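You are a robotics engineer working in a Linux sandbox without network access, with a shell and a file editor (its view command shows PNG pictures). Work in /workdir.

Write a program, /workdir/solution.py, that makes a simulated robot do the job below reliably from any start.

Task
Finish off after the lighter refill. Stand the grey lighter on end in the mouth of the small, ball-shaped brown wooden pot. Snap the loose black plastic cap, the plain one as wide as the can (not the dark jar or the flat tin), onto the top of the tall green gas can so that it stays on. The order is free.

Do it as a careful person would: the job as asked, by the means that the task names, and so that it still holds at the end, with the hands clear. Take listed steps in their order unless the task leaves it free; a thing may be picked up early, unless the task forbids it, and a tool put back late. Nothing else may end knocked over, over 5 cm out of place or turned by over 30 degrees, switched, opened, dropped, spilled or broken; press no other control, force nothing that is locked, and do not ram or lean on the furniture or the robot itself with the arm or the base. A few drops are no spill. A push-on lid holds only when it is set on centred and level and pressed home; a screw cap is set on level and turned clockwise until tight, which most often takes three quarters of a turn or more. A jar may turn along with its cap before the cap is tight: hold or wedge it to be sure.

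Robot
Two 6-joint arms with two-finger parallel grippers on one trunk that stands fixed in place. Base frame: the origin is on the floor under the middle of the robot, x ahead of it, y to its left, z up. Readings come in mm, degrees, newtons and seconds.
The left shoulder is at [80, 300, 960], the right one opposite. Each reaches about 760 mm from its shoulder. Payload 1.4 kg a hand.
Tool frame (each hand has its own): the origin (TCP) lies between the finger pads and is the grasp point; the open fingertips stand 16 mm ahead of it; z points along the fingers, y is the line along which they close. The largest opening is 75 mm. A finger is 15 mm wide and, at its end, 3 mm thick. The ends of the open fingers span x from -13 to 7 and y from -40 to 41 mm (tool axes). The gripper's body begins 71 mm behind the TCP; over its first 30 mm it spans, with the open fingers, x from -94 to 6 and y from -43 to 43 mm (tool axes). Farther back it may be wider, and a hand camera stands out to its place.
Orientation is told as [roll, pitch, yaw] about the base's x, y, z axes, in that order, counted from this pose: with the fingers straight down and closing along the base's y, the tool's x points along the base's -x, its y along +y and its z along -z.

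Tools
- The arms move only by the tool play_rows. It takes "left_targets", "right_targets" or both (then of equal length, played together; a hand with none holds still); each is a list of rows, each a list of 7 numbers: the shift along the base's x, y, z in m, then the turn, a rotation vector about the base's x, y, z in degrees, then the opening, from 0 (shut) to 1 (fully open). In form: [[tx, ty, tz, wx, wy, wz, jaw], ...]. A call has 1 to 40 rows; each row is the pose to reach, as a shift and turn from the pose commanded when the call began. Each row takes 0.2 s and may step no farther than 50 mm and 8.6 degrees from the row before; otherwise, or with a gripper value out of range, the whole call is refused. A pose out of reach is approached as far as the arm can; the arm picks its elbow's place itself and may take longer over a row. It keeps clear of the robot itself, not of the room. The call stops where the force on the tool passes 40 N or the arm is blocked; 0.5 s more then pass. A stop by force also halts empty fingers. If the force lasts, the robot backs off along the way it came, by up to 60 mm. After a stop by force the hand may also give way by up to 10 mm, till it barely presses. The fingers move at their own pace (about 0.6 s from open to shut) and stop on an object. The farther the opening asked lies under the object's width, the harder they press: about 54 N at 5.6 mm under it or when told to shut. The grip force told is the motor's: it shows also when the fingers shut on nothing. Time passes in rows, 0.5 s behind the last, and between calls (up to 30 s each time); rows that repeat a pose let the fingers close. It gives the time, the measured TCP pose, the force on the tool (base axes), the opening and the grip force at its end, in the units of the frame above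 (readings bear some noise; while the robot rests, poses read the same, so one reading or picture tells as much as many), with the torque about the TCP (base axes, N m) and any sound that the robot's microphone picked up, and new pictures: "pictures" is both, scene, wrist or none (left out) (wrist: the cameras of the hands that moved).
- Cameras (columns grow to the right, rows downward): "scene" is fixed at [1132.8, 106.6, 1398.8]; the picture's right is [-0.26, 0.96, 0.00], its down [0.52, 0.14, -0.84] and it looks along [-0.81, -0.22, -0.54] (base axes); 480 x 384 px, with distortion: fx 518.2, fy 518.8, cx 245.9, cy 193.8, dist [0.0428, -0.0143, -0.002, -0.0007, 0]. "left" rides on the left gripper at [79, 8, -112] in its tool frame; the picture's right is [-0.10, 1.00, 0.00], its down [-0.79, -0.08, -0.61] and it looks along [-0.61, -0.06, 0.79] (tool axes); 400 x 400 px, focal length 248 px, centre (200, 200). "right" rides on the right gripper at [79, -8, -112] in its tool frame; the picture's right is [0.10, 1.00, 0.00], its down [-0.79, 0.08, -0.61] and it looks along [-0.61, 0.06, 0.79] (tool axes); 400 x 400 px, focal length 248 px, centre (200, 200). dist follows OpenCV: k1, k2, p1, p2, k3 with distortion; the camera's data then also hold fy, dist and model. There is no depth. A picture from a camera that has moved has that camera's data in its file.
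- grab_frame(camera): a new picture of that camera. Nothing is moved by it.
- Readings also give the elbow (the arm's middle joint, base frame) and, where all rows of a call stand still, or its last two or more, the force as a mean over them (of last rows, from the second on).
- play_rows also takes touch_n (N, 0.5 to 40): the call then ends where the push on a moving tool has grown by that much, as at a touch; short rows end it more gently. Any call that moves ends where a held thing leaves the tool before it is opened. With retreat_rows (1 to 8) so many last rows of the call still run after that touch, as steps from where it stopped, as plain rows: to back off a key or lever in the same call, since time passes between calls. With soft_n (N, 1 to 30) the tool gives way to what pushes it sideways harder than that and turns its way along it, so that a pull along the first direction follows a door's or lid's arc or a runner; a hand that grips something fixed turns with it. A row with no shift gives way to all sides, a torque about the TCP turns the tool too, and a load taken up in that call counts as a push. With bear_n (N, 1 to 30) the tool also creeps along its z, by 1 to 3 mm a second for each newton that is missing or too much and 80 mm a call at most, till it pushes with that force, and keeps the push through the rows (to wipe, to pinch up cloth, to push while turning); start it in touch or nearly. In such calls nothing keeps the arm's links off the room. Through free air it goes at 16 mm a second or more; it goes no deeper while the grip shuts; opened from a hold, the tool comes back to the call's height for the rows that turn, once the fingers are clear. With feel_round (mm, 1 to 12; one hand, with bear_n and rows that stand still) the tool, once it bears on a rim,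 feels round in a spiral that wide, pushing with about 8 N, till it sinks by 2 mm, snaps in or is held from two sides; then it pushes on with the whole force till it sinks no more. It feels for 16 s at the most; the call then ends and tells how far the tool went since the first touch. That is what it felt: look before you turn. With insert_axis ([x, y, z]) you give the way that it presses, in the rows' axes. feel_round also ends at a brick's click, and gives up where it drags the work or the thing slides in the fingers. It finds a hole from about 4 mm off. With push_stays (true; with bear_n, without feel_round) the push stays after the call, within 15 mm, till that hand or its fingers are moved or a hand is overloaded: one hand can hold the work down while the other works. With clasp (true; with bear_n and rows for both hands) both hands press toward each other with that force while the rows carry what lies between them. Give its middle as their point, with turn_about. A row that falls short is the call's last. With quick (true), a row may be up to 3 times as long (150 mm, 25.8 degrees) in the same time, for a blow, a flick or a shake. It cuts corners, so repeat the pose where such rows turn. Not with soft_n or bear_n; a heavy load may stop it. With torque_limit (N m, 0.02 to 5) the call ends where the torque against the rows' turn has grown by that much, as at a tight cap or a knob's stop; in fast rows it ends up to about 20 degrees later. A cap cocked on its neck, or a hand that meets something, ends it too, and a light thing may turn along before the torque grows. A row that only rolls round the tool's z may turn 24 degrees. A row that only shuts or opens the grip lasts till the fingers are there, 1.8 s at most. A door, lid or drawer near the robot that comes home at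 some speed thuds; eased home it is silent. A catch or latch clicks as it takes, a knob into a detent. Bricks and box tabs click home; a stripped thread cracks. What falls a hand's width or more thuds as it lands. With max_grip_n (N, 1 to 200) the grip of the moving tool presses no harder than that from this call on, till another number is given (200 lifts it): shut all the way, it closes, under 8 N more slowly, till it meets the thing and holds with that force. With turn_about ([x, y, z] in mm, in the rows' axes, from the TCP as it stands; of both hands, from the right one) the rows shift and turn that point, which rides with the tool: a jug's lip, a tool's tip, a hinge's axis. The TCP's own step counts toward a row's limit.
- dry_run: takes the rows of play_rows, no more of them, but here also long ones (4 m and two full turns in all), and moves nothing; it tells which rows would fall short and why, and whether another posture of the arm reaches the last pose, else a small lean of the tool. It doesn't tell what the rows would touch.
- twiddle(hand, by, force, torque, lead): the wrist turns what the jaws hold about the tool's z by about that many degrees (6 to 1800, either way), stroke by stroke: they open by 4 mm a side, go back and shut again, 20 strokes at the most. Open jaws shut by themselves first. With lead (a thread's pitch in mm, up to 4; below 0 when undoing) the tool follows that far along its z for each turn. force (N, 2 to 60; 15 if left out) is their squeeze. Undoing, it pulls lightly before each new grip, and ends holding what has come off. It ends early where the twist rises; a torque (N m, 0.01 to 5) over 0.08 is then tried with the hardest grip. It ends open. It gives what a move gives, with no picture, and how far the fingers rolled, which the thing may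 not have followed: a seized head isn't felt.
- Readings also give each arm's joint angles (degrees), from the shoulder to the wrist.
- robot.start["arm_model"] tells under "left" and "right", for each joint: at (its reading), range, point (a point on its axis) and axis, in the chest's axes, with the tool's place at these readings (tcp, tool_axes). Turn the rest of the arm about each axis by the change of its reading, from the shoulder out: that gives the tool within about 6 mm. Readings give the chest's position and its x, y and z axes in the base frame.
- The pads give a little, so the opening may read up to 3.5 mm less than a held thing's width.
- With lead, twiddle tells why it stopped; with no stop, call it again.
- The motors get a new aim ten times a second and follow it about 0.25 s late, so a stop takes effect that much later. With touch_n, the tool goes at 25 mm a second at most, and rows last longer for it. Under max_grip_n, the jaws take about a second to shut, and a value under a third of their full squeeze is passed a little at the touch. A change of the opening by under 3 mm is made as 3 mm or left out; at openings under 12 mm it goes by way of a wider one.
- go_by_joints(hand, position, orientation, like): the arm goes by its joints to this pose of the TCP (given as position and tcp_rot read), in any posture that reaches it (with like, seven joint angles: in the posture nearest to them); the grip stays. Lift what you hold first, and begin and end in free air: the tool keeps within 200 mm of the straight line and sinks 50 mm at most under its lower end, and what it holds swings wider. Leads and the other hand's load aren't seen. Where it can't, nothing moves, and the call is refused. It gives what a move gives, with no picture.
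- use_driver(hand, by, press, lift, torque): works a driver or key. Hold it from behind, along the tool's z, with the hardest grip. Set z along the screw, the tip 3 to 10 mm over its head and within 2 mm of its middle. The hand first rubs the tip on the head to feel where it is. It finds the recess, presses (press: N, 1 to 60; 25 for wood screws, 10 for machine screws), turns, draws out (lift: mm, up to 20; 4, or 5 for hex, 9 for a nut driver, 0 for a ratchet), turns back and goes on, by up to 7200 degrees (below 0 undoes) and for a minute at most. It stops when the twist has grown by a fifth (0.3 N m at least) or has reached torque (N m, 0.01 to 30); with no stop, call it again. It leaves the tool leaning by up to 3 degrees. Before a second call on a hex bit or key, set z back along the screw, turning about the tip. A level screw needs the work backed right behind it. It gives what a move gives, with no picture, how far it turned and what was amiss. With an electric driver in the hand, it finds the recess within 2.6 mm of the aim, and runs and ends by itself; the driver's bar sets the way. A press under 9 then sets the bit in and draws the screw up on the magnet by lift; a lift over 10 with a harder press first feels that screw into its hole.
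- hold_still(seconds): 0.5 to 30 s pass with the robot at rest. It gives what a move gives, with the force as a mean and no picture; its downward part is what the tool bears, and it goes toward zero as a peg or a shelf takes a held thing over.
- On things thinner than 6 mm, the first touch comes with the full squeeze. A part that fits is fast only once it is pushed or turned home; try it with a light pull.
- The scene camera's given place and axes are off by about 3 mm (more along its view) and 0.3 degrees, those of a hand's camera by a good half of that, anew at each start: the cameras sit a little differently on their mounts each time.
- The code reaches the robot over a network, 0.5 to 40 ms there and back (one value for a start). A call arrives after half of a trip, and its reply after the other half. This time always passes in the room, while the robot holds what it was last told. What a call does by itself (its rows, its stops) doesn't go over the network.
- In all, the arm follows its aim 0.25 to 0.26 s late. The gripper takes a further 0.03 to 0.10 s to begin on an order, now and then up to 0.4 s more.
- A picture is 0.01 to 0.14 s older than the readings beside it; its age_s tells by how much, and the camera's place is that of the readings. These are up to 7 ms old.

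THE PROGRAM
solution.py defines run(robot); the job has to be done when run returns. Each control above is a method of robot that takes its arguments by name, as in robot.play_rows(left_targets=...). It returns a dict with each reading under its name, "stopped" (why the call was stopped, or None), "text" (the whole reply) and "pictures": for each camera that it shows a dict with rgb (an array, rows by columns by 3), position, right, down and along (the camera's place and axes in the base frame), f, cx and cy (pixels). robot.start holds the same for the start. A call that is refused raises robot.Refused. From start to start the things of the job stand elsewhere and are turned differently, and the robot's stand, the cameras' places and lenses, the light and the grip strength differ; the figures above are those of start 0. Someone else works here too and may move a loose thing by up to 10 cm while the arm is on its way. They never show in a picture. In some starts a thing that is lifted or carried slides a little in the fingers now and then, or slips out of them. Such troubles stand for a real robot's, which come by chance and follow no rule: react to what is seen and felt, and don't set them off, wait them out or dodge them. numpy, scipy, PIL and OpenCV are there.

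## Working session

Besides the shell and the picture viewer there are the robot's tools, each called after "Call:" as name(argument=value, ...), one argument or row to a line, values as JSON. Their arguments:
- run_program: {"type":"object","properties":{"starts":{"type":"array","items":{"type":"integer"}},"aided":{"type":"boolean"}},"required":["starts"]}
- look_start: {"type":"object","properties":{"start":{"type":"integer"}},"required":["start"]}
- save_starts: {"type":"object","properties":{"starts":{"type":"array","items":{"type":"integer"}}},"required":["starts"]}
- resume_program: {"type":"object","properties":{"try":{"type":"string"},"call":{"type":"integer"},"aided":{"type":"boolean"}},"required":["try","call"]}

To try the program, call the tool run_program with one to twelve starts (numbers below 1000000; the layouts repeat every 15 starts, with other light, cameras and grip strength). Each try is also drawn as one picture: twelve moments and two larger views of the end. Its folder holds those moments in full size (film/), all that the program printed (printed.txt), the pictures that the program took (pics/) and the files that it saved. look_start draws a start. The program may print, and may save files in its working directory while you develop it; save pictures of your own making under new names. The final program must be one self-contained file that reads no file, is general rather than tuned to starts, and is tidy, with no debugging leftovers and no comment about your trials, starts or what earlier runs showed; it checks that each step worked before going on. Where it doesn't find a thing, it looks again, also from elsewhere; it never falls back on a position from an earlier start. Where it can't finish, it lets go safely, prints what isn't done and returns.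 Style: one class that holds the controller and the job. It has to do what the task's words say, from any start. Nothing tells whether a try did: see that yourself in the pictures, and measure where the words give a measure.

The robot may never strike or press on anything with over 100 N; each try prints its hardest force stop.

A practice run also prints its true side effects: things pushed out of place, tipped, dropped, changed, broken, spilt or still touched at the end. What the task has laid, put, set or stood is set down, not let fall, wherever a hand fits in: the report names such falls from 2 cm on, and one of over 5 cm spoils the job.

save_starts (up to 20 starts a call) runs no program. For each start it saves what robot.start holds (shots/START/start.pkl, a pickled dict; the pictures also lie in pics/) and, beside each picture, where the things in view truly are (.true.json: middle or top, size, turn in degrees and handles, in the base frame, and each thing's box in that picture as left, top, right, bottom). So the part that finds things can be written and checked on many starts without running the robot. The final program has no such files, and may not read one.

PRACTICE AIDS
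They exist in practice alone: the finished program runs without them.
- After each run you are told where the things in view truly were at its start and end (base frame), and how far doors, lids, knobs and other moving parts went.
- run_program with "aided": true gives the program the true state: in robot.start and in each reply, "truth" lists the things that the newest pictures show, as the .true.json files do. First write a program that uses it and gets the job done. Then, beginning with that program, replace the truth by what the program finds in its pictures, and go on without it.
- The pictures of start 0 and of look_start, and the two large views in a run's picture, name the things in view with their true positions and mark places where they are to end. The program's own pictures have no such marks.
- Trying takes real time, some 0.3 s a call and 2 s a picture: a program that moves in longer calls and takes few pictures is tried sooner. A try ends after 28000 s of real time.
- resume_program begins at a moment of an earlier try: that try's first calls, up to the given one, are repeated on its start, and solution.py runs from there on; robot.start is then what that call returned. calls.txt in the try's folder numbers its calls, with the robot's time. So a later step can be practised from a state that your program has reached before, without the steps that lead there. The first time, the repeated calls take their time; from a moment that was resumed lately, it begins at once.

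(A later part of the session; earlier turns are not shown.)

```bash
cd /workdir; ls; wc -l src/*; cat src/1_head*; cat src/2_vision*
```

```text
__pycache__
dev
keep
mk.sh
pics
runs
shots
solution.py
src
start0
v
   22 src/1_head.py
  387 src/2_vision.py
  108 src/3_arm.py
  772 src/4_job.py
 1289 total
"""Stand the lighter in the wooden pot and snap the cap onto the gas can.

Things are found by fitting the outlines of their known shapes to the pictures. Every fit also
corrects an estimate of how far each hand truly is from its readings, so that the last look before
a grasp or a placing gives the thing's place relative to the fingers. Units: mm, degrees, newtons.
"""
import contextlib
import itertools
from types import SimpleNamespace

import cv2
import numpy as np
from scipy.linalg import block_diag
from scipy.spatial.transform import Rotation

TABLE = 760.0
TABLE_AREA = np.array([[400.0, -460.0], [840.0, 300.0]])
LAMP = np.array([385.0, 340.0])  # the desk lamp stands beyond this corner
UP = np.array([0.0, 0.0, 1.0])
DOWNWARD = np.diag([-1.0, 1.0, -1.0])
HANDS = ('left', 'right')


# Geometry

def turn(vector):
    return Rotation.from_rotvec(vector, degrees=True).as_matrix()


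def turn_between(start, end):
    return Rotation.from_matrix(end @ start.T).as_rotvec(degrees=True)


def attitude(yaw, pitch, lean=0.0):
    """Tool axes with the fingers raised by pitch from straight down towards the heading yaw."""
    return turn([0, 0, yaw]) @ turn([lean, 0, 0]) @ turn([0, -pitch, 0]) @ DOWNWARD


def heading(vector):
    return np.degrees(np.arctan2(vector[1], vector[0]))


def along(yaw):
    return turn([0, 0, yaw])[:, 0]


def compose(outer, inner):
    return outer[0] @ inner[0], outer[0] @ inner[1] + outer[1]


def invert(pose):
    return pose[0].T, -pose[0].T @ pose[1]


def nudge(pose, twist):
    return turn(twist[:3]) @ pose[0], pose[1] + twist[3:]


def twist_between(start, end):
    return np.r_[turn_between(start[0], end[0]), end[1] - start[1]]


def spread(*sigmas):
    return np.diag(np.square(sigmas, dtype=float))


# Shapes. Each has its origin in the middle of its foot and its z along its axis.

def rings(*profile, flat=1.0, boxy=2.0):
    angle = np.linspace(0, 2 * np.pi, 56, endpoint=False)
    c, s = np.cos(angle), np.sin(angle)
    k = (abs(c) ** boxy + abs(s) ** boxy) ** (-1 / boxy)
    return np.concatenate([np.c_[flat * r * k * c, r * k * s, np.full_like(c, z)] for r, z in profile])


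def contour(points, contrast='any', seen='always', bleed=0.3):
    """The hull of the points is an edge; a bright side bleeds over it by some tenths of a pixel."""
    return SimpleNamespace(points=points, contrast=contrast, seen=seen, bleed=bleed)


CONTRASTS = {'any': None, 'dark inside': np.array([0.58, 0.58, 0.58]), 'green outside': np.array([-1.2, 0.9, 0.3])}
OVAL = dict(flat=0.555, boxy=2.33)
CAN_RIM, CAN_TOP, CAP_SEAT, CAP_HEIGHT, CAP_RADIUS = 175.0, 204.0, 181.0, 36.2, 25.9
POT_FLOOR, POT_HEIGHT, POT_RADIUS = 3.5, 49.3, 27.6
LIGHTER_BODY, LIGHTER_LENGTH, LIGHTER_HALF = 69.1, 80.5, 6.9
CAP_PROFILE = [(CAP_RADIUS, 0), (CAP_RADIUS, 34.4), (24.0, CAP_HEIGHT)]
BALL = [(np.sqrt(POT_RADIUS ** 2 - (0.94 * (z - 26.4)) ** 2), z) for z in np.linspace(0, POT_HEIGHT, 13)]
SHAPES = {
    'can': [contour(rings((26.1, 0), (26.2, 177), (16.3, 191)), bleed=0.25),
            contour(rings((26.1, CAN_RIM)), 'green outside', 'near side', 0.0)],
    'cap': [contour(rings(*CAP_PROFILE), 'dark inside', bleed=0.45)],
    'pot': [contour(rings(*BALL), 'dark inside'),
            contour(rings((17.1, POT_HEIGHT)), 'dark inside', 'from above')],
    'lighter': [contour(rings((12.4, 0), (12.4, LIGHTER_BODY), **OVAL), bleed=0.1),
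                contour(rings((12.4, 0), **OVAL), 'dark inside', 'from below', 0.1)],
    'torch': [contour(rings((10.0, 0), (10.0, 115.0)), 'dark inside')],
}
CAPPED_CAN = [contour(rings((26.1, 0), *((r, CAP_SEAT + z) for r, z in CAP_PROFILE)), bleed=0.3), SHAPES['can'][1]]
TONES = {'can': 'green', 'cap': 'dark', 'pot': 'brown', 'lighter': 'grey', 'torch': 'dark'}
FINGERS_SHUT = np.array([[(203, 162), (185, 185), (140, 252), (130, 292), (203, 292)],
                         [(203, 162), (222, 190), (272, 265), (275, 292), (203, 292)]])
FINGERS_OPEN = np.array([[(136, 156), (110, 182), (35, 240), (0, 285), (128, 285)],
                         [(270, 168), (290, 193), (372, 265), (385, 285), (262, 314)]])
FINGERTIP = np.array([(6, 0, 16), (6, 2.65, 16), (-4, -0.1, 16), (6, 11.4, -30), (-44, -1.1, -27)])
MARGIN = 100


# Vision

def make_view(picture, hand=None, opening=0.0):
    """A picture made ready for measuring, with the pixels that the own gripper leaves free."""
    rgb = np.ascontiguousarray(picture['rgb'])
    focal = np.array([picture['f'], picture.get('fy', picture['f'])])
    centre = np.array([picture['cx'], picture['cy']]) - 0.5
    if 'dist' in picture:
        matrix = np.array([[focal[0], 0, centre[0]], [0, focal[1], centre[1]], [0, 0, 1]])
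        rgb = cv2.undistort(rgb, matrix, np.array(picture['dist']))
    hidden = np.zeros(rgb.shape[:2], np.uint8)
    if hand:
        for finger in FINGERS_SHUT + (FINGERS_OPEN - FINGERS_SHUT) * opening / 75:
            cv2.fillPoly(hidden, [finger.astype(np.int32)], 1)
        hidden[275:] = 1
        hidden = cv2.dilate(hidden[:, ::1 if hand == 'right' else -1].copy(), np.ones((15, 15), np.uint8))
    free = np.pad(1.0 - hidden[3:-3, 3:-3], 3).astype(np.float32)
    soft = cv2.GaussianBlur(rgb.astype(np.float32), (0, 0), 0.8) + 4
    light = soft.mean(2) / np.percentile(soft.mean(2), 90)
    red, blue = np.log(soft[..., 0] / soft[..., 1]), np.log(soft[..., 2] / soft[..., 1])
    tones = {'green': red < -0.05, 'dark': (light < 0.5) & ((red > -0.1) | (blue > -0.1)),
             'brown': (light < 0.55) & (red > 0.08),
             'grey': (light > 0.2) & (abs(red - 0.15) < 0.2) & (abs(blue + 0.2) < 0.25)}
    axes = Rotation.from_matrix(np.array([picture['right'], picture['down'], picture['along']]).T).as_matrix()
    image = cv2.GaussianBlur(np.sqrt(rgb.astype(np.float32) + 8), (0, 0), 0.6)
    return SimpleNamespace(
        shapes=dict(SHAPES), hand=hand, focal=focal, centre=centre, free=free, light=light, maps={},
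        tones={name: tone.astype(np.float32) for name, tone in tones.items()},
        image=image, white=2 * np.log(np.percentile(image[:190].mean(2), 90)),
        camera=(axes, np.array(picture['position'], float)))


def project(view, points):
    """Pixels and depths of points."""
    local = (points - view.camera[1]) @ view.camera[0]
    depth = np.maximum(local[..., 2:], 10)
    return local[..., :2] / depth * view.focal + view.centre, depth


def sample(image, pixels):
    grid = pixels.astype(np.float32).reshape(len(pixels), -1, 2)
    return cv2.remap(image, grid, None, cv2.INTER_LINEAR).reshape(pixels.shape[:-1] + image.shape[2:])


def outline(view, shape, pose, most=160):
    """Points along the shape's visible edges, with their outward normals in the picture."""
    axes, origin = pose
    eye = (view.camera[1] - origin) @ axes
    found = []
    for part in shape:
        slope = (eye[2] - part.points[0, 2]) / np.linalg.norm(eye)
        if part.seen == 'from above' and slope < 0.1 or part.seen == 'from below' and slope > -0.1:
            continue
        pixels, depth = project(view, part.points @ axes.T + origin)
        hull = cv2.convexHull(pixels.astype(np.float32), returnPoints=False)[:, 0]
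        after = np.roll(hull, -1)
        side = pixels[after] - pixels[hull]
        length = np.hypot(*side.T) + 1e-9
        ends = np.cumsum(length)
        marks = np.arange(0, ends[-1], max(2.5, ends[-1] / most))
        i = np.searchsorted(ends, marks)
        share = ((ends[i] - marks) / length[i])[:, None]
        first, second = share / depth[hull[i]], (1 - share) / depth[after[i]]
        points = (part.points[hull[i]] * first + part.points[after[i]] * second) / (first + second)
        normals = side[i, ::-1] * [1, -1] / length[i, None]
        keep = (points[:, :2] * (eye - points)[:, :2]).sum(1) > 0 if part.seen == 'near side' else slice(None)
        if len(points[keep]):
            found.append((part, points[keep] @ axes.T + origin, normals[keep]))
    return found


def find_edges(view, part, pixels, normals, reach):
    """Offset to the likeliest edge along each normal, and how clear that edge is."""
    steps = np.arange(-reach - 1, reach + 1.01, 0.5)
    across = np.array([-1, 0, 1])[:, None, None] * (normals[:, ::-1] * [1, -1])
    profile = sample(view.image, pixels[:, None] + steps[:, None] * normals[:, None] + across[:, :, None]).mean(0)
    change, steps = profile[:, 2:] - profile[:, :-2], steps[2:-2]
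    contrast = CONTRASTS[part.contrast]
    strength = np.linalg.norm(change, axis=2) if contrast is None else np.maximum(change @ contrast, 0)
    before, here, behind = strength[:, :-2], strength[:, 1:-1], strength[:, 2:]
    merit = (here > before) * (here >= behind) * here / (here + 1) * np.exp(-0.5 * (steps / reach) ** 2)
    rows, best = np.arange(len(merit)), merit.argmax(1)
    a, b, c = before[rows, best], here[rows, best], behind[rows, best]
    offset = steps[best] + 0.25 * np.clip((a - c) / np.minimum(a - 2 * b + c, -1e-6), -1, 1)
    return offset + part.bleed, b * b / (b * b + 0.25 ** 2) * (merit.max(1) > 0)


def fit_outline(view, shape, pose, prior, covariance):
    """Pull the shape from the pose onto the picture's edges, held by a Gaussian prior on its twist."""
    stiffness = np.linalg.inv(covariance)
    for reach in (5, 4, 3, 2.5, 2, 1.5, 1.5):
        slopes, offsets, clarity, free = [], [], [], []
        for part, points, normals in outline(view, shape, pose):
            pixels, depth = project(view, points)
            lateral = normals * view.focal / depth
            inward = -(normals * (pixels - view.centre)).sum(1) / depth[:, 0]
            push = np.c_[lateral, inward] @ view.camera[0].T
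            slopes.append(np.c_[np.radians(np.cross(points - pose[1], push)), push])
            offset, clear = find_edges(view, part, pixels, normals, reach)
            free.append(sample(view.free, pixels) > 0.99)
            offsets.append(offset)
            clarity.append(clear * free[-1])
        slopes, offsets, clarity, free = map(np.concatenate, (slopes, offsets, clarity, free))
        pull, step = stiffness @ twist_between(pose, prior), np.zeros(6)
        for _ in range(4):
            weight = clarity / (1 + (2.5 * (offsets - slopes @ step) / reach) ** 2) ** 2
            information = slopes.T @ (slopes * weight[:, None]) + stiffness
            step = np.linalg.solve(information, slopes.T @ (weight * offsets) + pull)
        pose = nudge(pose, step)
    twist = twist_between(prior, pose)
    match = (clarity * (abs(offsets - slopes @ step) < 0.9)).sum() / max(free.sum(), 30)
    return SimpleNamespace(pose=pose, twist=twist, covariance=np.linalg.inv(information), match=match,
                           shown=free.mean(), surprise=np.sqrt(twist @ stiffness @ twist))


def response_maps(view, kind):
    """Padded maps of a tone, or of how well each pixel suits an edge in each of 16 directions."""
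    if kind not in view.maps:
        if kind in view.tones:
            maps = view.tones[kind][None]
        else:
            smooth = cv2.GaussianBlur(view.image, (0, 0), 1.0)
            slope = np.stack([cv2.Sobel(smooth, cv2.CV_32F, *order) / 8 for order in ((1, 0), (0, 1))], 2)
            if CONTRASTS[kind] is None:
                strongest = np.square(slope).sum(2, keepdims=True).argmax(3)[..., None]
                slope = np.take_along_axis(slope, strongest, 3)[..., 0] * 1.7
            else:
                slope = slope @ CONTRASTS[kind]
            slope = slope / np.sqrt(np.square(slope).sum(2, keepdims=True) + 0.2 ** 2)
            angle = np.arange(16) * np.pi / 8
            maps = np.tensordot(np.c_[np.cos(angle), np.sin(angle)], slope, (1, 2)).astype(np.float32)
            maps = abs(maps) if CONTRASTS[kind] is None else np.maximum(maps, 0)
            maps = np.square(np.square(maps))
        maps = maps * view.free + 0.3 * (1 - view.free)
        view.maps[kind] = np.pad(maps, ((0, 0), (MARGIN,) * 2, (MARGIN,) * 2), constant_values=0.3)
    return view.maps[kind]


def slide(view, name, pose, window):
    """The best score of the shape slid about the picture by up to window pixels, and its pose there."""
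    parts = outline(view, view.shapes[name], pose, most=36)
    steps = np.arange(-window, window + 1, 2)
    width = view.free.shape[1] + 2 * MARGIN
    shifts = (steps[:, None] * width + steps).ravel()

    def total(kind, layers, pixels):
        maps = response_maps(view, kind)
        column, row = np.clip(pixels.round() + MARGIN, window, np.array(maps.shape[:0:-1]) - window - 1).astype(int).T
        return maps.ravel()[((layers * maps.shape[1] + row) * width + column)[:, None] + shifts].sum(0)

    score = count = 0
    for part, points, normals in parts:
        pixels = project(view, points)[0]
        weight = np.hypot(*np.diff(pixels, axis=0).T).sum() / len(pixels) + 1e-6
        layers = np.round(np.arctan2(normals[:, 1], normals[:, 0]) * 8 / np.pi).astype(int) % 16
        score, count = score + weight * total(part.contrast, layers, pixels), count + weight * len(pixels)
    border = parts[0][1][::2]
    inside = project(view, 0.55 * border + 0.45 * border.mean(0))[0]
    score = score / count * (0.4 + 0.6 * total(TONES[name], 0, inside) / len(inside))
    row, column = divmod(score.argmax(), len(steps))
    depth = project(view, border.mean(0))[1]
    shift = view.camera[0][:, :2] @ (np.array([steps[column], steps[row]]) / view.focal * depth)
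    return score.max(), (pose[0], pose[1] + shift)


def shade(view, image, pose, points):
    """Values of an image at those points of a thing that are in sight."""
    pixels = project(view, points @ pose[0].T + pose[1])[0]
    return sample(image, pixels)[sample(view.free, pixels) > 0.99]


def looks_right(view, name, pose):
    """From 0 to 1, how well the inside of a fitted outline suits the thing."""
    border = (outline(view, view.shapes[name], pose)[0][1] - pose[1]) @ pose[0]
    middle = border.mean(0)
    inside = np.concatenate([middle + k * (border - middle) for k in (0.25, 0.5, 0.75)])
    tone = shade(view, view.tones[TONES[name]], pose, inside)
    return min(tone.mean() / {'can': 0.2, 'cap': 0.55}.get(name, 0.8), 1) if len(tone) >= 10 else 0.0


def end_light(view, pose, height, wall, unseen):
    """The brightness in the middle of a thing's upper end as a share of that on its wall's near side."""
    eye = (view.camera[1] - on_axis(pose, height)) @ pose[0]
    end = shade(view, view.light, pose, rings(*((radius, height) for radius in (4, 8, 11))))
    side = shade(view, view.light, pose, wall[wall[:, :2] @ eye[:2] > 14 * np.hypot(*eye[:2])])
    seen = eye[2] > 0.37 * np.linalg.norm(eye) and len(end) > 50 and len(side) > 5
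    return np.median(end) / np.median(side) if seen else unseen


def mouth_light(view, pose):
    return end_light(view, pose, POT_HEIGHT, rings((25, 36), (23, 41)), 0.0)


def pot_likeness(view, pose):
    """From 0 to 1, how much the mouth looks like an empty hole."""
    return np.interp(mouth_light(view, pose), (0.6, 0.9), (1, 0))


def cap_likeness(view, pose):
    """From 0 to 1, how much the upper end looks closed."""
    return np.interp(end_light(view, pose, CAP_HEIGHT, rings((25, 14), (25, 22)), 1.0), (0.6, 0.9), (0, 1))


def shoulder_hidden(view, pose):
    """Whether something colourless covers the can's brass shoulder."""
    eye, shoulder = (view.camera[1] - pose[1]) @ pose[0], rings((21, 185), (19, 188), (17, 190))
    colour = shade(view, view.image, pose, shoulder[shoulder[:, :2] @ eye[:2] > 0])
    return len(colour) >= 20 and np.median(colour[:, 0] / colour[:, 2]) < 1.21


def end_for_end(pose):
    """The lighter's pose with its body in the same place and its head at the other end."""
    return pose[0] * [1, -1, -1], on_axis(pose, LIGHTER_BODY)


def lighter_likeness(view, pose):
    """From 0 to 1, how well a face shows a plain grey body with a label, a distinct foot and a head
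    with a black lever beside a bright shield."""
    zs, ys = np.arange(-9, 80, 2.0), np.linspace(-10, 10, 11)
    top = np.sign((view.camera[1] - pose[1]) @ pose[0][:, 0])
    face = np.stack([np.full((len(zs), len(ys)), 4 * top), *np.meshgrid(ys, zs)], 2)
    pixels = project(view, face @ pose[0].T + pose[1])[0]
    if sample(view.free, pixels).min() < 0.99:
        return 0.0
    colour = 2 * np.log(sample(view.image, pixels))
    head, colour = colour[zs > 68].mean(2), colour[:, 1:-1]
    plain = colour[(abs(zs - 12) < 6) | (abs(zs - 59) < 7)]
    body = plain.mean(0)
    red, green, blue = body.mean(0)
    foot = np.linalg.norm(colour[zs < 4] - colour[abs(zs - 7) < 3].mean(0), axis=2)
    label = (colour[abs(zs - 35) < 15] - body)[:, 2:-2].mean(2)
    cues = [((plain - body).std(), (0.14, 0.25), (1, 0.2)),
            (np.ptp(body.mean(1)), (0.5, 0.8), (1, 0.5)),
            (np.hypot(red - green - 0.19, blue - green + 0.25), (0.12, 0.25), (1, 0.3)),
            (body.mean() - view.white, (-1.2, -0.9, -0.15, 0), (0.3, 1, 1, 0.5)),
            (np.sqrt(np.square(label).mean()), (0.03, 0.08), (0.75, 1)),
            (np.median(foot.max(0)), (0.15, 0.5), (0.3, 1)),
            (np.ptp(head), (0.4, 1.1), (0.4, 1)),
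            (head.max() - body.mean(), (0, 0.3), (0.6, 1)),
            (abs(head - head[:, ::-1])[1:-1].mean(), (0.1, 0.5), (0.8, 1))]
    return np.prod([np.interp(*cue) for cue in cues])


def locate(view, name, guesses, window, expect, judge=None):
    """The best fit of a thing from the most promising guessed poses; expect gives a guess its prior."""
    def rated(pose):
        prior = expect(pose)
        fit = fit_outline(view, view.shapes[name], pose, prior.pose, prior.covariance)
        fit.prior = prior
        fit.merit = fit.match * looks_right(view, name, fit.pose) * np.interp(fit.shown, (0.15, 0.4), (0, 1))
        fit.merit *= np.interp(fit.surprise, (3.5, 7), (1, 0.4)) * (judge(view, fit.pose) if judge else 1)
        return fit

    ranked = []
    for pose in guesses:
        pixels, depth = project(view, SHAPES[name][0].points[::14] @ pose[0].T + pose[1])
        beyond = np.maximum(-pixels, pixels - view.free.shape[::-1]).max(1)
        if depth.min() > 15 and beyond.min() < 0:
            pixel_window = int(np.clip(window * view.focal[0] / depth.mean(), 4, MARGIN // 2))
            ranked.append(slide(view, name, pose, pixel_window // 2 * 2))
    ranked.sort(key=lambda entry: -entry[0])
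    fits, tried = [], []
    for _, pose in ranked:
        if len(fits) >= max(12, len(guesses) // 100):
            break
        if sum(np.linalg.norm(pose[1] - place) < 25 for place in tried) < 4:
            tried.append(pose[1])
            fits.append(rated(pose))
    if judge is lighter_likeness:
        for fit in sorted(fits, key=lambda fit: -fit.match)[:8]:
            for pose in (fit.pose, end_for_end(fit.pose)):
                fits += [rated((pose[0], on_axis(pose, z))) for z in (-8, 0, 8)]
    return max(fits, key=lambda fit: fit.merit, default=SimpleNamespace(merit=0.0, shown=0.0))


def blank_out(view, name, pose):
    """Keep the pixels of a thing out of all further fits in a view."""
    pixels = project(view, view.shapes[name][0].points @ pose[0].T + pose[1])[0]
    cover = cv2.fillConvexPoly(np.zeros_like(view.free), cv2.convexHull(pixels.astype(np.int32)), 1)
    view.free, view.maps = view.free * (1 - cv2.dilate(cover, np.ones((7, 7)))), {}


def measure_mount(picture, camera, opening):
    """Where the open fingertips appear in the tool frame, seen by a camera at its told place in it."""
    view = make_view(picture)
    view.camera, view.free[192:] = camera, 0
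    shape = [contour((FINGERTIP + [0, opening / 2, 0]) * [1, side, 1], 'dark inside') for side in (-1, 1)]
    prior, covariance = (np.eye(3), np.zeros(3)), spread(0.15, 0.15, 0.15, 1.8, 1.8, 1.8)
    starts = [(np.eye(3), camera[0] @ [x, y, 0]) for x in (-2.5, 0, 2.5) for y in (-2.5, 0, 2.5)]
    return max((fit_outline(view, shape, pose, prior, covariance) for pose in starts), key=lambda fit: fit.match)


def bare_table(view, xs, ys):
    """For each point of a grid on the table, its distance from the border of the widest plain patch."""
    pixels = project(view, np.stack([*np.meshgrid(xs, ys, indexing='ij'), np.full((len(xs), len(ys)), TABLE)], 2))[0]
    smooth = cv2.GaussianBlur(view.image, (0, 0), 1.5)
    slope = np.hypot(*(cv2.Sobel(smooth, cv2.CV_32F, *order) / 8 for order in ((1, 0), (0, 1)))).max(2)
    plain = np.pad((sample(slope, pixels) < 0.07) & (sample(view.free, pixels) > 0.99), 1)
    count, labels = cv2.connectedComponents(plain.astype(np.uint8), connectivity=4)
    weight = np.bincount(labels.ravel(), np.pad(sample(view.light, pixels), 1).ravel() ** 3 * plain.ravel(), count)
    patch = (plain & (labels == weight.argmax())).astype(np.uint8)
    return cv2.distanceTransform(patch, cv2.DIST_L2, 5)[1:-1, 1:-1] * (xs[1] - xs[0])
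```

```bash
cd /workdir; cat src/3_arm.py; sed -n 1,400p src/4_job.py
```

```text
# Kinematics

JOINTS = [0, 1, 3, 4, 5, 6]
STIFFNESS = np.array([80.0, 80.0, 80.0, 10.0, 10.0, 10.0])
PLAY = np.array([0.3, 0.75, 0.45, 0.4, 0.3, 0.15])
EASY_RANGE = np.array([[-180, -180, 27, -81, -180, -117], [180, 180, 180, 81, 180, 117]])
CAMERA_RADIUS, REACH = 18, 705
STRIDE = np.array([2.4, 2.6, 3.2, 5.0, 5.0, 6.0])
PAD, LENS, SIGHT = np.array([3.0, 0.0, 12.0]), np.array([79.0, 0.0, -112.0]), np.array([-0.31, 0.0, 0.95])


def other(hand):
    return HANDS[hand == HANDS[0]]


def make_arm(start, hand):
    model, chest = start['arm_model'][hand], np.array(start['chest position'])
    axes, ranges = np.array(model['axis'])[JOINTS], np.array(model['range'])[JOINTS].T
    return SimpleNamespace(
        home=np.array(model['at'])[JOINTS], range=ranges, limits=np.clip(ranges, *EASY_RANGE),
        points=np.array(model['point'])[JOINTS] + chest, axes=axes / np.linalg.norm(axes, axis=1, keepdims=True),
        tool=(Rotation.from_matrix(np.array(model['tool_axes']).T).as_matrix(), np.array(model['tcp']) + chest))


def forward(arm, joints):
    """The tool's pose, its twist for each degree of each joint, and where the joints lie."""
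    pose, points, axes = (np.eye(3), np.zeros(3)), [], []
    for point, axis, swing in zip(arm.points, arm.axes, turn(arm.axes * (joints - arm.home)[:, None])):
        points.append(pose[0] @ point + pose[1])
        axes.append(pose[0] @ axis)
        pose = compose(pose, (swing, point - swing @ point))
    pose = compose(pose, arm.tool)
    return pose, np.c_[axes, np.radians(np.cross(axes, pose[1] - np.array(points)))].T, points


def inverse(arm, pose, joints, margin=1.5, mm_per_degree=3.0):
    """The joint angles nearest the given ones for a pose, and by how much they miss it."""
    scale = np.repeat([mm_per_degree, 1.0], 3)
    for _ in range(40):
        reached, jacobian, _ = forward(arm, joints)
        miss, jacobian = twist_between(reached, pose) * scale, jacobian * scale[:, None]
        step = np.linalg.solve(jacobian.T @ jacobian + 0.02 * np.eye(6), jacobian.T @ miss)
        moved = np.clip(joints + step / max(1, abs(step).max() / 20), arm.limits[0] + margin, arm.limits[1] - margin)
        if abs(moved - joints).max() < 0.003:
            break
        joints = moved
    return joints, np.linalg.norm(miss)


def hand_balls(hand, opening):
    """Balls (x, y, z, radius) in the tool frame that cover the fingers, the gripper, the wrist and the camera."""
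    w, lens = opening / 2, 7.5 if hand == 'left' else -7.5
    chains = [[(-44, 0, -110, 36), (-44, 0, -230, 38)],
              [(6, 0, -110, 12), (79, lens, -112, 12), (79, lens, -112, CAMERA_RADIUS)]]
    for side in (-1, 1):
        chains += [np.array(chain) * [1, side, 1, 1] for chain in (
            [(5, w + 1, 15, 1.5), (-3, w + 1, 15, 1.5), (-42, w + 4, -27, 4), (-88, w + 8, -50, 7), (-88, 37, -76, 6),
             (-88, 37, -95, 6), (0, 37, -95, 6)],
            [(5, w + 1, 15, 1.5), (1, w + 6, -30, 6), (2, w + 11, -64, 11), (-88, w + 8, -58, 9)])]
    return np.concatenate([np.linspace(a, b, 7) for chain in chains for a, b in zip(chain, chain[1:])])


def clearance(balls, middle, radius, top):
    """The least distance from the balls to an upright cylinder."""
    side, above = np.hypot(*(balls[:, :2] - middle[:2]).T) - radius, balls[:, 2] - top
    distance = np.hypot(np.maximum(side, 0), np.maximum(above, 0)) + np.minimum(np.maximum(side, above), 0)
    return (distance - balls[:, 3]).min()


def between(start, end, mm, degrees):
    """Poses along the straight way from one pose to another, no farther apart than given."""
    twist = twist_between(start, end)
    count = int(max(np.linalg.norm(twist[:3]) / degrees, np.linalg.norm(twist[3:]) / mm)) + 1
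    return [nudge(start, twist * (i + 1) / count) for i in range(count)]


def sweep(stops):
    """Joint angles in small strides from the first stop through the others."""
    return [joints for start, end in zip(stops, stops[1:])
            for joints in np.linspace(start, end, int(abs((end - start) / STRIDE).max()) + 2)[1:]]


def shifted(pose, back=0.0, up=0.0):
    """A tool pose drawn back against its heading and raised."""
    return pose[0], pose[1] - back * along(heading(pose[0][:, 1]) - 90) + up * UP


def pinch(point, yaw, pitch, lean=0.0):
    """The tool pose with the pads over the point and the lowest corner of the fingertips at its height."""
    axes = attitude(yaw, pitch, lean)
    offset = axes @ PAD
    offset[2] = min((axes @ corner)[2] for corner in ((6, 0, 16), (-4, 0, 16)))
    return axes, point - offset


def standing(point, height=0.0):
    return np.eye(3), np.array([point[0], point[1], TABLE + 0.4 + height])


def lying(point, yaw, radius):
    return turn([0, 0, yaw]) @ turn([0, 90, 0]), np.array([point[0], point[1], TABLE + 0.4 + radius])


def on_axis(pose, distance):
    return pose[1] + distance * pose[0][:, 2]


THINGS = ('can', 'cap', 'pot', 'lighter', 'torch')
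SLOTS = {'left': slice(0, 12), 'right': slice(12, 24), 'scene': slice(24, 30),
         **{name: slice(30 + 3 * i, 33 + 3 * i) for i, name in enumerate(THINGS)}}
JOINT_ERROR, TCP_ERROR = spread(1.5, 4.5, 5.5, 5.5, 3.0, 2.5), 9.0
LOCAL_ERROR = spread(0.7, 0.7, 0.7, 3.0, 3.0, 3.0)
UNKNOWN_PLACE = spread(15.0, 60.0, 60.0)
TRACK_MERIT = {'can': 0.45, 'cap': 0.45, 'pot': 0.5, 'lighter': 0.5, 'torch': 0.55}
SEARCH_MERIT = {'can': 0.55, 'cap': 0.8, 'pot': 0.62, 'lighter': 0.55, 'torch': 0.65}
JUDGES = {'lighter': lighter_likeness, 'pot': pot_likeness, 'cap': cap_likeness}
BULK = {'can': (27, CAP_SEAT + CAP_HEIGHT), 'cap': (27, CAP_HEIGHT), 'pot': (28, POT_HEIGHT),
        'lighter': (13, LIGHTER_LENGTH), 'torch': (12, 116)}  # radius and length
GRIP_FORCE = {'cap': 8, 'lighter': 20}
GRIP_WIDTH = {'cap': (38, 58), 'lighter': (18, 28)}
OPENING = {'cap': 75, 'lighter': 38}
STANDING_WAYS = [(51.5, 0, pitch, lean) for lean in (0, 5, -5) for pitch in (-22, -24, -20)]
CARRYING_WAYS = list(itertools.product([41], (0, 180), (52, 48, 42, 30, 15, 0), (0, 5, -5, 9, -9)))
PRESSES = [(15, 1), (17, 1), (19, 2), (21, 2), (23, 3)]  # newtons, and rows for which they last
SURVEY = [np.array([x, y, TABLE]) for x in (520.0, 660.0) for y in (-300.0, -110.0, 80.0)]


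class Job:
    """The controller and the job. A RuntimeError means that a step has to be tried again."""

    def __init__(self, robot):
        self.robot, self.reading = robot, robot.start
        self.arms = {hand: make_arm(robot.start, hand) for hand in HANDS}
        self.state = np.zeros(30 + 3 * len(THINGS))
        self.covariance = np.eye(len(self.state))
        self.covariance[SLOTS['scene'], SLOTS['scene']] = spread(0.25, 0.25, 0.25, 3.5, 3.5, 3.5)
        for hand, arm in self.arms.items():
            levers = forward(arm, arm.home)[1][3:] / TCP_ERROR
            joint_error = np.linalg.inv(np.linalg.inv(JOINT_ERROR) + levers.T @ levers)
            self.covariance[SLOTS[hand], SLOTS[hand]] = block_diag(joint_error, LOCAL_ERROR)
            arm.lag, arm.jaw, arm.sighted = np.zeros(6), 1.0, False
            arm.load = arm.grip = arm.seat = arm.origin = None
            arm.mount, arm.mount_match = (np.eye(3), np.zeros(3)), 0.5
        self.places, self.hints, self.view = {}, {}, None
        self.random = np.random.default_rng(0)
        self.potted = self.capped = self.snapped = False  # the first two only until a look shows otherwise
        self.spots = []
        self.presses = 0

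    # Where the hands are

    def joints(self, hand):
        return np.array(self.reading[hand + '_joint angles'])[JOINTS]

    def opening(self, hand):
        return self.reading[hand + '_grip_width']

    def read_pose(self, hand):
        axes = Rotation.from_euler('xyz', self.reading[hand + '_tcp_rot'], degrees=True).as_matrix() @ DOWNWARD
        return axes, np.array(self.reading[hand + '_position'], float)

    def error_map(self, hand, joints):
        """From a hand's slot of the state (joint offsets, then a local rest) to its twist off the readings."""
        return np.c_[forward(self.arms[hand], joints)[1], np.eye(6)]

    def tool(self, hand):
        """The best estimate of the true tool pose."""
        return nudge(self.read_pose(hand), self.error_map(hand, self.joints(hand)) @ self.state[SLOTS[hand]])

    def fade(self, hand, kept):
        """Keep only a share of what is known about that part of a hand's error which changes with posture."""
        local = slice(SLOTS[hand].start + 6, SLOTS[hand].stop)
        self.state[local] *= kept
        self.covariance[local] *= kept
        self.covariance[:, local] *= kept
        self.covariance[local, local] += (1.02 - kept ** 2) * LOCAL_ERROR

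    def offset(self, hand, joints):
        """The twist from the arm model's tool pose at some joint readings to the true one."""
        misfit = twist_between(forward(self.arms[hand], self.joints(hand))[0], self.read_pose(hand))
        return misfit + self.error_map(hand, joints) @ self.state[SLOTS[hand]]

    def solve(self, hand, pose, joints=None, margin=1.5):
        """The joint readings that give a true tool pose, or None if it is out of reach."""
        arm = self.arms[hand]
        if joints is None:
            joints = inverse(arm, pose, np.r_[self.bearing(hand, pose[1]), arm.home[1:]])[0]
        joints, miss = inverse(arm, nudge(pose, -self.offset(hand, joints)), joints, margin)
        return joints if miss < 1.5 else None

    def bearing(self, hand, point):
        return heading(point - self.arms[hand].points[0])

    def in_reach(self, point):
        return any(np.hypot(*(point[:2] - arm.points[0][:2])) < REACH for arm in self.arms.values())

    # Moving

    def drive(self, hand, path, **options):
        """Play a path of joint angles, each led by the play that friction takes up."""
        arm, start = self.arms[hand], self.joints(hand)
        origin, lag, before = forward(arm, start + arm.lag)[0], arm.lag, start
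        poses, pace = [origin], 3 if options.get('quick') else 1
        for joints in path:
            lag, before = np.clip(lag + 12 * (joints - before), -PLAY, PLAY), joints
            poses += between(poses[-1], forward(arm, joints + lag)[0], 48 * pace, 8.4 * pace)
        twists = np.array([twist_between(origin, pose) for pose in poses[1:] + poses[-1:]])
        rows = np.c_[twists[:, 3:] / 1000, twists[:, :3], np.full(len(twists), arm.jaw)]
        self.reading = self.robot.play_rows(**{hand + '_targets': rows.tolist()}, **options)
        self.snapped |= 'snap' in str(self.reading.get('heard'))
        short = before + lag - self.joints(hand)
        arm.lag = short if abs(short).max() > 3 else np.clip(short, -PLAY, PLAY)
        self.fade(hand, np.exp(-np.linalg.norm(self.joints(hand) - start) / 60))
        stopped = self.reading['stopped']
        if stopped:
            arm.lag = np.zeros(6)
            self.reading = self.robot.hold_still(seconds=1.5)
        if arm.load and self.opening(hand) < GRIP_WIDTH[arm.load][0] - 6:
            raise RuntimeError(f'the {self.unload(hand)} slipped out of the fingers')
        if stopped:
            raise RuntimeError(f'the {hand} arm was stopped: {stopped}')

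    def follow(self, hand, path):
        for first in range(0, len(path), 30):
            self.drive(hand, path[first:first + 30])

    def move(self, hand, goal, mm=22):
        """Go straight to a pose, or as nearly straight as the arm can."""
        path = [self.joints(hand)]
        for pose in between(self.tool(hand), goal, mm, 5):
            joints = self.solve(hand, pose, path[-1])
            path += [] if joints is None else [joints]
        if joints is None:
            raise RuntimeError(f'the {hand} arm cannot reach')
        self.follow(hand, sweep(path))

    def aside(self, hand, joints, shift):
        """Joint readings for the tool shifted from where these have it; it may tilt to get there."""
        arm = self.arms[hand]
        return inverse(arm, nudge(forward(arm, joints)[0], np.r_[0, 0, 0, shift]), joints, 1.5, 0.7)[0]

    def withdraw(self, hand, back, up):
        here = self.tool(hand)
        shifts = np.linspace(0, shifted(here, back, up)[1] - here[1], int(np.hypot(back, up) / 11) + 2)[1:]
        self.follow(hand, [self.aside(hand, self.joints(hand), shift) for shift in shifts])

    def set_jaw(self, hand, width, force=200):
        if self.arms[hand].jaw != width / 75:
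            self.arms[hand].jaw = width / 75
            self.drive(hand, [self.joints(hand)] * 2, max_grip_n=force)

    def room(self, hand, joints, opening, ignore=()):
        """The least clearance of the arm and its load from the table, the lamp, the other hand and the things."""
        arm, balls = self.arms[hand], hand_balls(hand, opening)
        if arm.load:
            radius, length = BULK[arm.load]
            balls = np.r_[balls, [(*on_axis(arm.grip, z), radius) for z in np.linspace(radius, length - radius, 5)]]
        pose, _, points = forward(arm, joints)
        pose = nudge(pose, self.offset(hand, joints))
        balls[:, :3] = balls[:, :3] @ pose[0].T + pose[1]
        heights = balls[:, 2] - balls[:, 3] - TABLE
        least = heights[balls[:, 3] == CAMERA_RADIUS].min() + 4 if 'table' in ignore else heights.min() + 4
        balls = np.r_[balls, np.c_[np.linspace(*points[2:4], 8), np.full(8, 42)]]
        least = min(least, (np.hypot(*np.maximum(LAMP - balls[:, :2], 0).T) - balls[:, 3]).min())
        if 'other hand' not in ignore:
            least = min(least, clearance(balls, on_axis(self.read_pose(other(hand)), -90), 95, 2000))
        for name, place in self.places.items():
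            if name not in ignore:
                radius, length = BULK[name]
                if name == 'pot' and self.potted and not self.holder('lighter'):
                    length = POT_FLOOR + LIGHTER_LENGTH
                upright = abs(place[0][2, 2]) > 0.7
                for z in (length / 2,) if upright else np.linspace(10, length - 10, 3):
                    middle = on_axis(place, z)
                    top = middle[2] + (length / 2 if upright else min(radius, place[1][2] - TABLE))
                    least = min(least, clearance(balls, middle, radius, top))
        return least

    def feasible(self, hand, poses, opening, ignore=(), margin=4):
        """The least clearance over some poses, or minus infinity if one is out of easy reach."""
        least = np.inf
        for pose in poses:
            joints = self.solve(hand, pose, margin=margin)
            if joints is None:
                return -np.inf
            least = min(least, self.room(hand, joints, opening, (*ignore, 'table', 'other hand')))
        return least

    def travel(self, hand, goal, height=TABLE + 120):
        """Rise to a height or as much above it as the known things need, swing across and come down at a pose."""
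        ends, opening = [self.joints(hand), self.solve(hand, goal)], self.opening(hand)
        if ends[1] is None:
            raise RuntimeError(f'the {hand} arm cannot reach')
        enough = min(25, *(self.room(hand, joints, opening) - 2 for joints in ends))
        points, best = (self.tool(hand)[1], goal[1]), (-np.inf, None)
        for inward, level in itertools.product((0, 70, 140), np.arange(height, max(TABLE + 320, height + 1), 45)):
            vias = [self.aside(hand, joints, max(level - point[2], 0) * UP - inward * along(self.bearing(hand, point)))
                    for joints, point in zip(ends, points)]
            path = sweep([ends[0], *vias, ends[1]])
            best = max(best, (min(self.room(hand, joints, opening) for joints in path), path), key=lambda way: way[0])
            if best[0] >= enough:
                break
        if best[0] < min(enough, 5):
            raise RuntimeError(f'the {hand} arm finds no free way')
        self.follow(hand, best[1])

    def settle(self, hand, aim, check, point, tolerances):
        """Bring a point of the tool to where aim() has it, within tolerances ahead, sideways and in height.

        The big joints stick and slip by a millimetre or two, so the wrist alone makes the last steps.
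        """
        for attempt in range(9):
            check()
            goal, here = aim(), self.tool(hand)
            scale = turn([0, 0, 90 - heading(goal[0][:, 1])]) / np.array(tolerances)[:, None]
            miss = scale @ (goal[0] @ point + goal[1] - here[0] @ point - here[1])
            askew = np.linalg.norm(turn_between(here[0], goal[0])) > 4
            if np.linalg.norm(miss) < 1 + 0.13 * attempt and not askew:
                return
            wrist = forward(self.arms[hand], self.joints(hand))[1][:, 3:5]
            effect = scale @ (wrist[3:] + np.radians(np.cross(wrist[:3].T, here[0] @ point)).T)
            step = np.linalg.lstsq(effect, miss, rcond=None)[0]
            if askew or abs(step).max() > 2 or np.linalg.norm(miss - effect @ step) > 0.8 + 0.13 * attempt:
                self.move(hand, goal, mm=8)
            else:
                step = np.sign(step) * np.maximum(abs(step) - 0.1, 0)
                self.drive(hand, [self.joints(hand) + np.r_[0, 0, 0, step, 0]])
        raise RuntimeError(f'the {hand} hand does not settle')

    # Looking

    def look(self, camera):
        picture = self.robot.grab_frame(camera=camera)['pictures'][camera]
        if camera == 'scene':
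            view = make_view(picture)
            view.told = view.camera
            return view
        arm, view = self.arms[camera], make_view(picture, camera, self.opening(camera))
        told = compose(invert(self.read_pose(camera)), view.camera)
        if self.opening(camera) > 73 and arm.mount_match < 0.9:
            fit = measure_mount(picture, told, self.opening(camera))
            if fit.match > arm.mount_match:
                arm.mount, arm.mount_match = invert(fit.pose), fit.match
        view.in_tool = compose(arm.mount, told)
        if arm.load:
            self.check_grip(view)
        return view

    def check_grip(self, view):
        """Measure how the load sits in the fingers, then keep it out of the search for other things."""
        arm = self.arms[view.hand]
        view.camera = view.in_tool
        if arm.load == 'cap':
            squeeze = min((self.opening(view.hand) + 1.5) / 54, 1)
            oval = rings(*CAP_PROFILE) * [1.4 - 0.4 * squeeze, squeeze, 1]
            view.shapes['cap'] = [contour(oval, 'dark inside', bleed=0.45)]
        axes, foot = compose(self.tool(view.hand), arm.grip)
        if arm.load == 'cap' or axes[2, 2] < 0.7 or foot[2] > TABLE + POT_HEIGHT:
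            steady = SimpleNamespace(pose=arm.seat, covariance=spread(0.3, 0.3, 0.3, 0.4, 0.4, 0.4))
            loose = SimpleNamespace(pose=arm.seat, covariance=spread(2, 5, 2, 5, 1, 5))
            fit = locate(view, arm.load, [arm.seat], 4, lambda pose: steady)
            slid = locate(view, arm.load, self.scatter(loose, 8, 2), 12, lambda pose: loose)
            end_on = arm.load == 'lighter' and arm.grip[0][2, 2] > 0
            if slid.merit > max(0.5, fit.merit + (0.4 if end_on else 0.15)):
                fit, arm.seat = slid, slid.pose
            if fit.merit > 0.45:
                arm.grip = fit.pose
        blank_out(view, arm.load, arm.grip)

    def scatter(self, prior, count, scale=1):
        draws = self.random.multivariate_normal(np.zeros(6), prior.covariance, count)
        return [prior.pose] + [nudge(prior.pose, scale * twist) for twist in draws]

    def aim_camera(self, view):
        if view.hand:
            view.camera = compose(self.tool(view.hand), view.in_tool)
        else:
            view.camera = nudge(view.told, self.state[SLOTS['scene']])

    def expectation(self, view, name, pose, anew=False):
        """How far off a thing at the pose may appear, given all that is uncertain about it and the camera."""
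        link, covariance = np.zeros((6, len(self.state))), self.covariance.copy()
        link[2:5, SLOTS[name]] = np.eye(3)
        if anew:
            covariance[SLOTS[name]] = covariance[:, SLOTS[name]] = 0
            covariance[SLOTS[name], SLOTS[name]] = UNKNOWN_PLACE
        pivot = self.tool(view.hand)[1] if view.hand else view.camera[1]
        lever = -np.eye(6)
        lever[3:, :3] = np.radians(np.cross(pose[1] - pivot, np.eye(3))).T
        own = self.error_map(view.hand, self.joints(view.hand)) if view.hand else np.eye(6)
        link[:, SLOTS[view.hand or 'scene']] = lever @ own
        tilt = 1.2 if name == 'lighter' or pose[1][2] > TABLE + 100 else 0.4
        noise = spread(tilt, tilt, 1, 0.5, 0.5, 0.5)
        sight = pose[1] - view.camera[1]
        noise[3:, 3:] += np.outer(sight, sight) * (3e-5 * np.linalg.norm(sight) + 0.003) ** 2
        return SimpleNamespace(pose=pose, link=link, state=covariance, covariance=link @ covariance @ link.T + noise)

    def learn(self, name, fit):
        """Condition the hands' errors and the things' places on a fit."""
        prior = fit.prior
        gain = prior.state @ prior.link.T @ np.linalg.inv(prior.covariance)
        self.covariance = prior.state - gain @ (prior.covariance - fit.covariance) @ gain.T
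        self.covariance = (self.covariance + self.covariance.T) / 2
        change = gain @ fit.twist
        self.state[:30] += change[:30]
        for hand, arm in self.arms.items():
            arm.limits = np.clip(arm.range, *(EASY_RANGE - self.state[SLOTS[hand]][:6]))
        self.places[name] = prior.pose
        for thing, pose in self.places.items():
            self.places[thing] = nudge(pose, np.r_[0, 0, change[SLOTS[thing]], 0])

    def match(self, view, name):
        """The best fit of a thing around its known place."""
        self.aim_camera(view)
        prior = self.expectation(view, name, self.places[name])
        doubt = np.sqrt(prior.covariance.diagonal()[3:].max())
        return locate(view, name, self.scatter(prior, 24 if doubt > 8 else 3), 2.5 * doubt + 4, lambda pose: prior)

    def track(self, view, name):
        """Confirm a thing at its known place."""
        fit = self.match(view, name)
        if fit.merit > TRACK_MERIT[name] and fit.surprise < 5:
            self.learn(name, fit)
            return True
        return False

    def search(self, view, name, near=None, reach=130):
        """Look for a thing all over the table, or within reach of a point."""
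        self.aim_camera(view)
        spots = np.stack(np.meshgrid(*(np.arange(low + 20, high, 45) for low, high in TABLE_AREA.T)), 2).reshape(-1, 2)
        spots = spots[[name == 'torch' or self.in_reach(spot) for spot in spots]]
        if near is not None:
            spots = spots[np.hypot(*(spots - near[:2]).T) < reach + 30]
        if name == 'lighter':
            spots = spots[np.linalg.norm(np.c_[spots, np.full(len(spots), TABLE)] - view.camera[1], axis=1) < 500]
            guesses = [lying(spot, yaw, LIGHTER_HALF) for spot in spots for yaw in range(0, 360, 10)]
        else:
            guesses = [standing(spot) for spot in spots]
        if view.hand and name != 'lighter':
            priors, guesses = [self.expectation(view, name, guess) for guess in guesses], []
            tilt_and_height = np.array([1, 1, 0, 0, 0, 1])
            for prior in priors:
                prior.covariance *= np.outer(tilt_and_height, tilt_and_height)
                guesses += self.scatter(prior, 4)

        def expect(pose):
            rest = lying(pose[1], heading(pose[0][:, 2]), LIGHTER_HALF) if name == 'lighter' else standing(pose[1])
            return self.expectation(view, name, rest, anew=True)

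        fit = locate(view, name, guesses, 28, expect, JUDGES.get(name))
        if fit.merit < SEARCH_MERIT[name] or name != 'torch' and not self.in_reach(fit.pose[1]):
            return False
        if any(np.hypot(*(fit.pose[1] - pose[1])[:2]) < 30 for thing, pose in self.places.items() if thing != name):
            return False
        self.learn(name, fit)
        if name == 'torch':  # a plain rod's outline can slip along itself
            self.assume(name, self.places[name], 18)
        return True

    def observe(self, camera, wanted=()):
        """Take a picture, confirm the known things in it and seek the wanted ones. Returns those seen."""
        view = self.view = self.look(camera)
        if self.capped and not self.holder('cap'):
            bare = self.match(view, 'can').merit if 'can' in self.places else 0
            view.shapes['can'] = CAPPED_CAN
            if bare and bare > self.match(view, 'can').merit + 0.1:
                view.shapes['can'] = SHAPES['can']
        known = [name for name in THINGS if name in self.places]
        if view.hand and not self.arms[camera].sighted:
            known.sort(key=lambda name: -self.match(view, name).merit)
        seen = [name for name in known if self.track(view, name)]
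        for name in THINGS:
            near = self.places[name][1] if name in self.places else None
            missed = name == 'can' and name in known and name not in seen and self.match(view, name).shown > 0.4
            if (missed or name in wanted and name not in seen) and self.search(view, name, near):
                seen.append(name)
        if view.hand and seen:
            self.arms[camera].sighted = True
        return seen

    def watch(self, hand, name):
        """Look at a thing that the hand is about to work on; it has to be where it was."""
        before = self.places[name][1]
        if name not in self.observe(hand):
            self.reading = self.robot.hold_still(seconds=0.5)
            self.fade(hand, 0.5)
            if name not in self.observe(hand, [name]):
                self.forget(name)
                raise RuntimeError(f'the {name} is not where it was')
        if np.linalg.norm(self.places[name][1] - before) > 20:
            raise RuntimeError(f'the {name} has moved')

    def forget(self, name):
        self.hints[name] = self.places.pop(name)[1]

    def overlook(self, hand, point, wanted=()):
        """Look down on a point of the table from high up, as steeply as the arm can. Returns what is seen."""
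        for pitch in range(6, 52, 3):
            axes = attitude(self.bearing(hand, point), pitch)
            lens, sight = axes @ LENS, axes @ SIGHT
            pose = axes, np.r_[point[:2], TABLE] + sight * (235 + lens[2]) / sight[2] - lens
            if self.feasible(hand, [pose], 75) > 40:
                self.park(other(hand))
                self.travel(hand, pose, TABLE + 170)
                self.set_jaw(hand, 75)
                return self.observe(hand, wanted)
```

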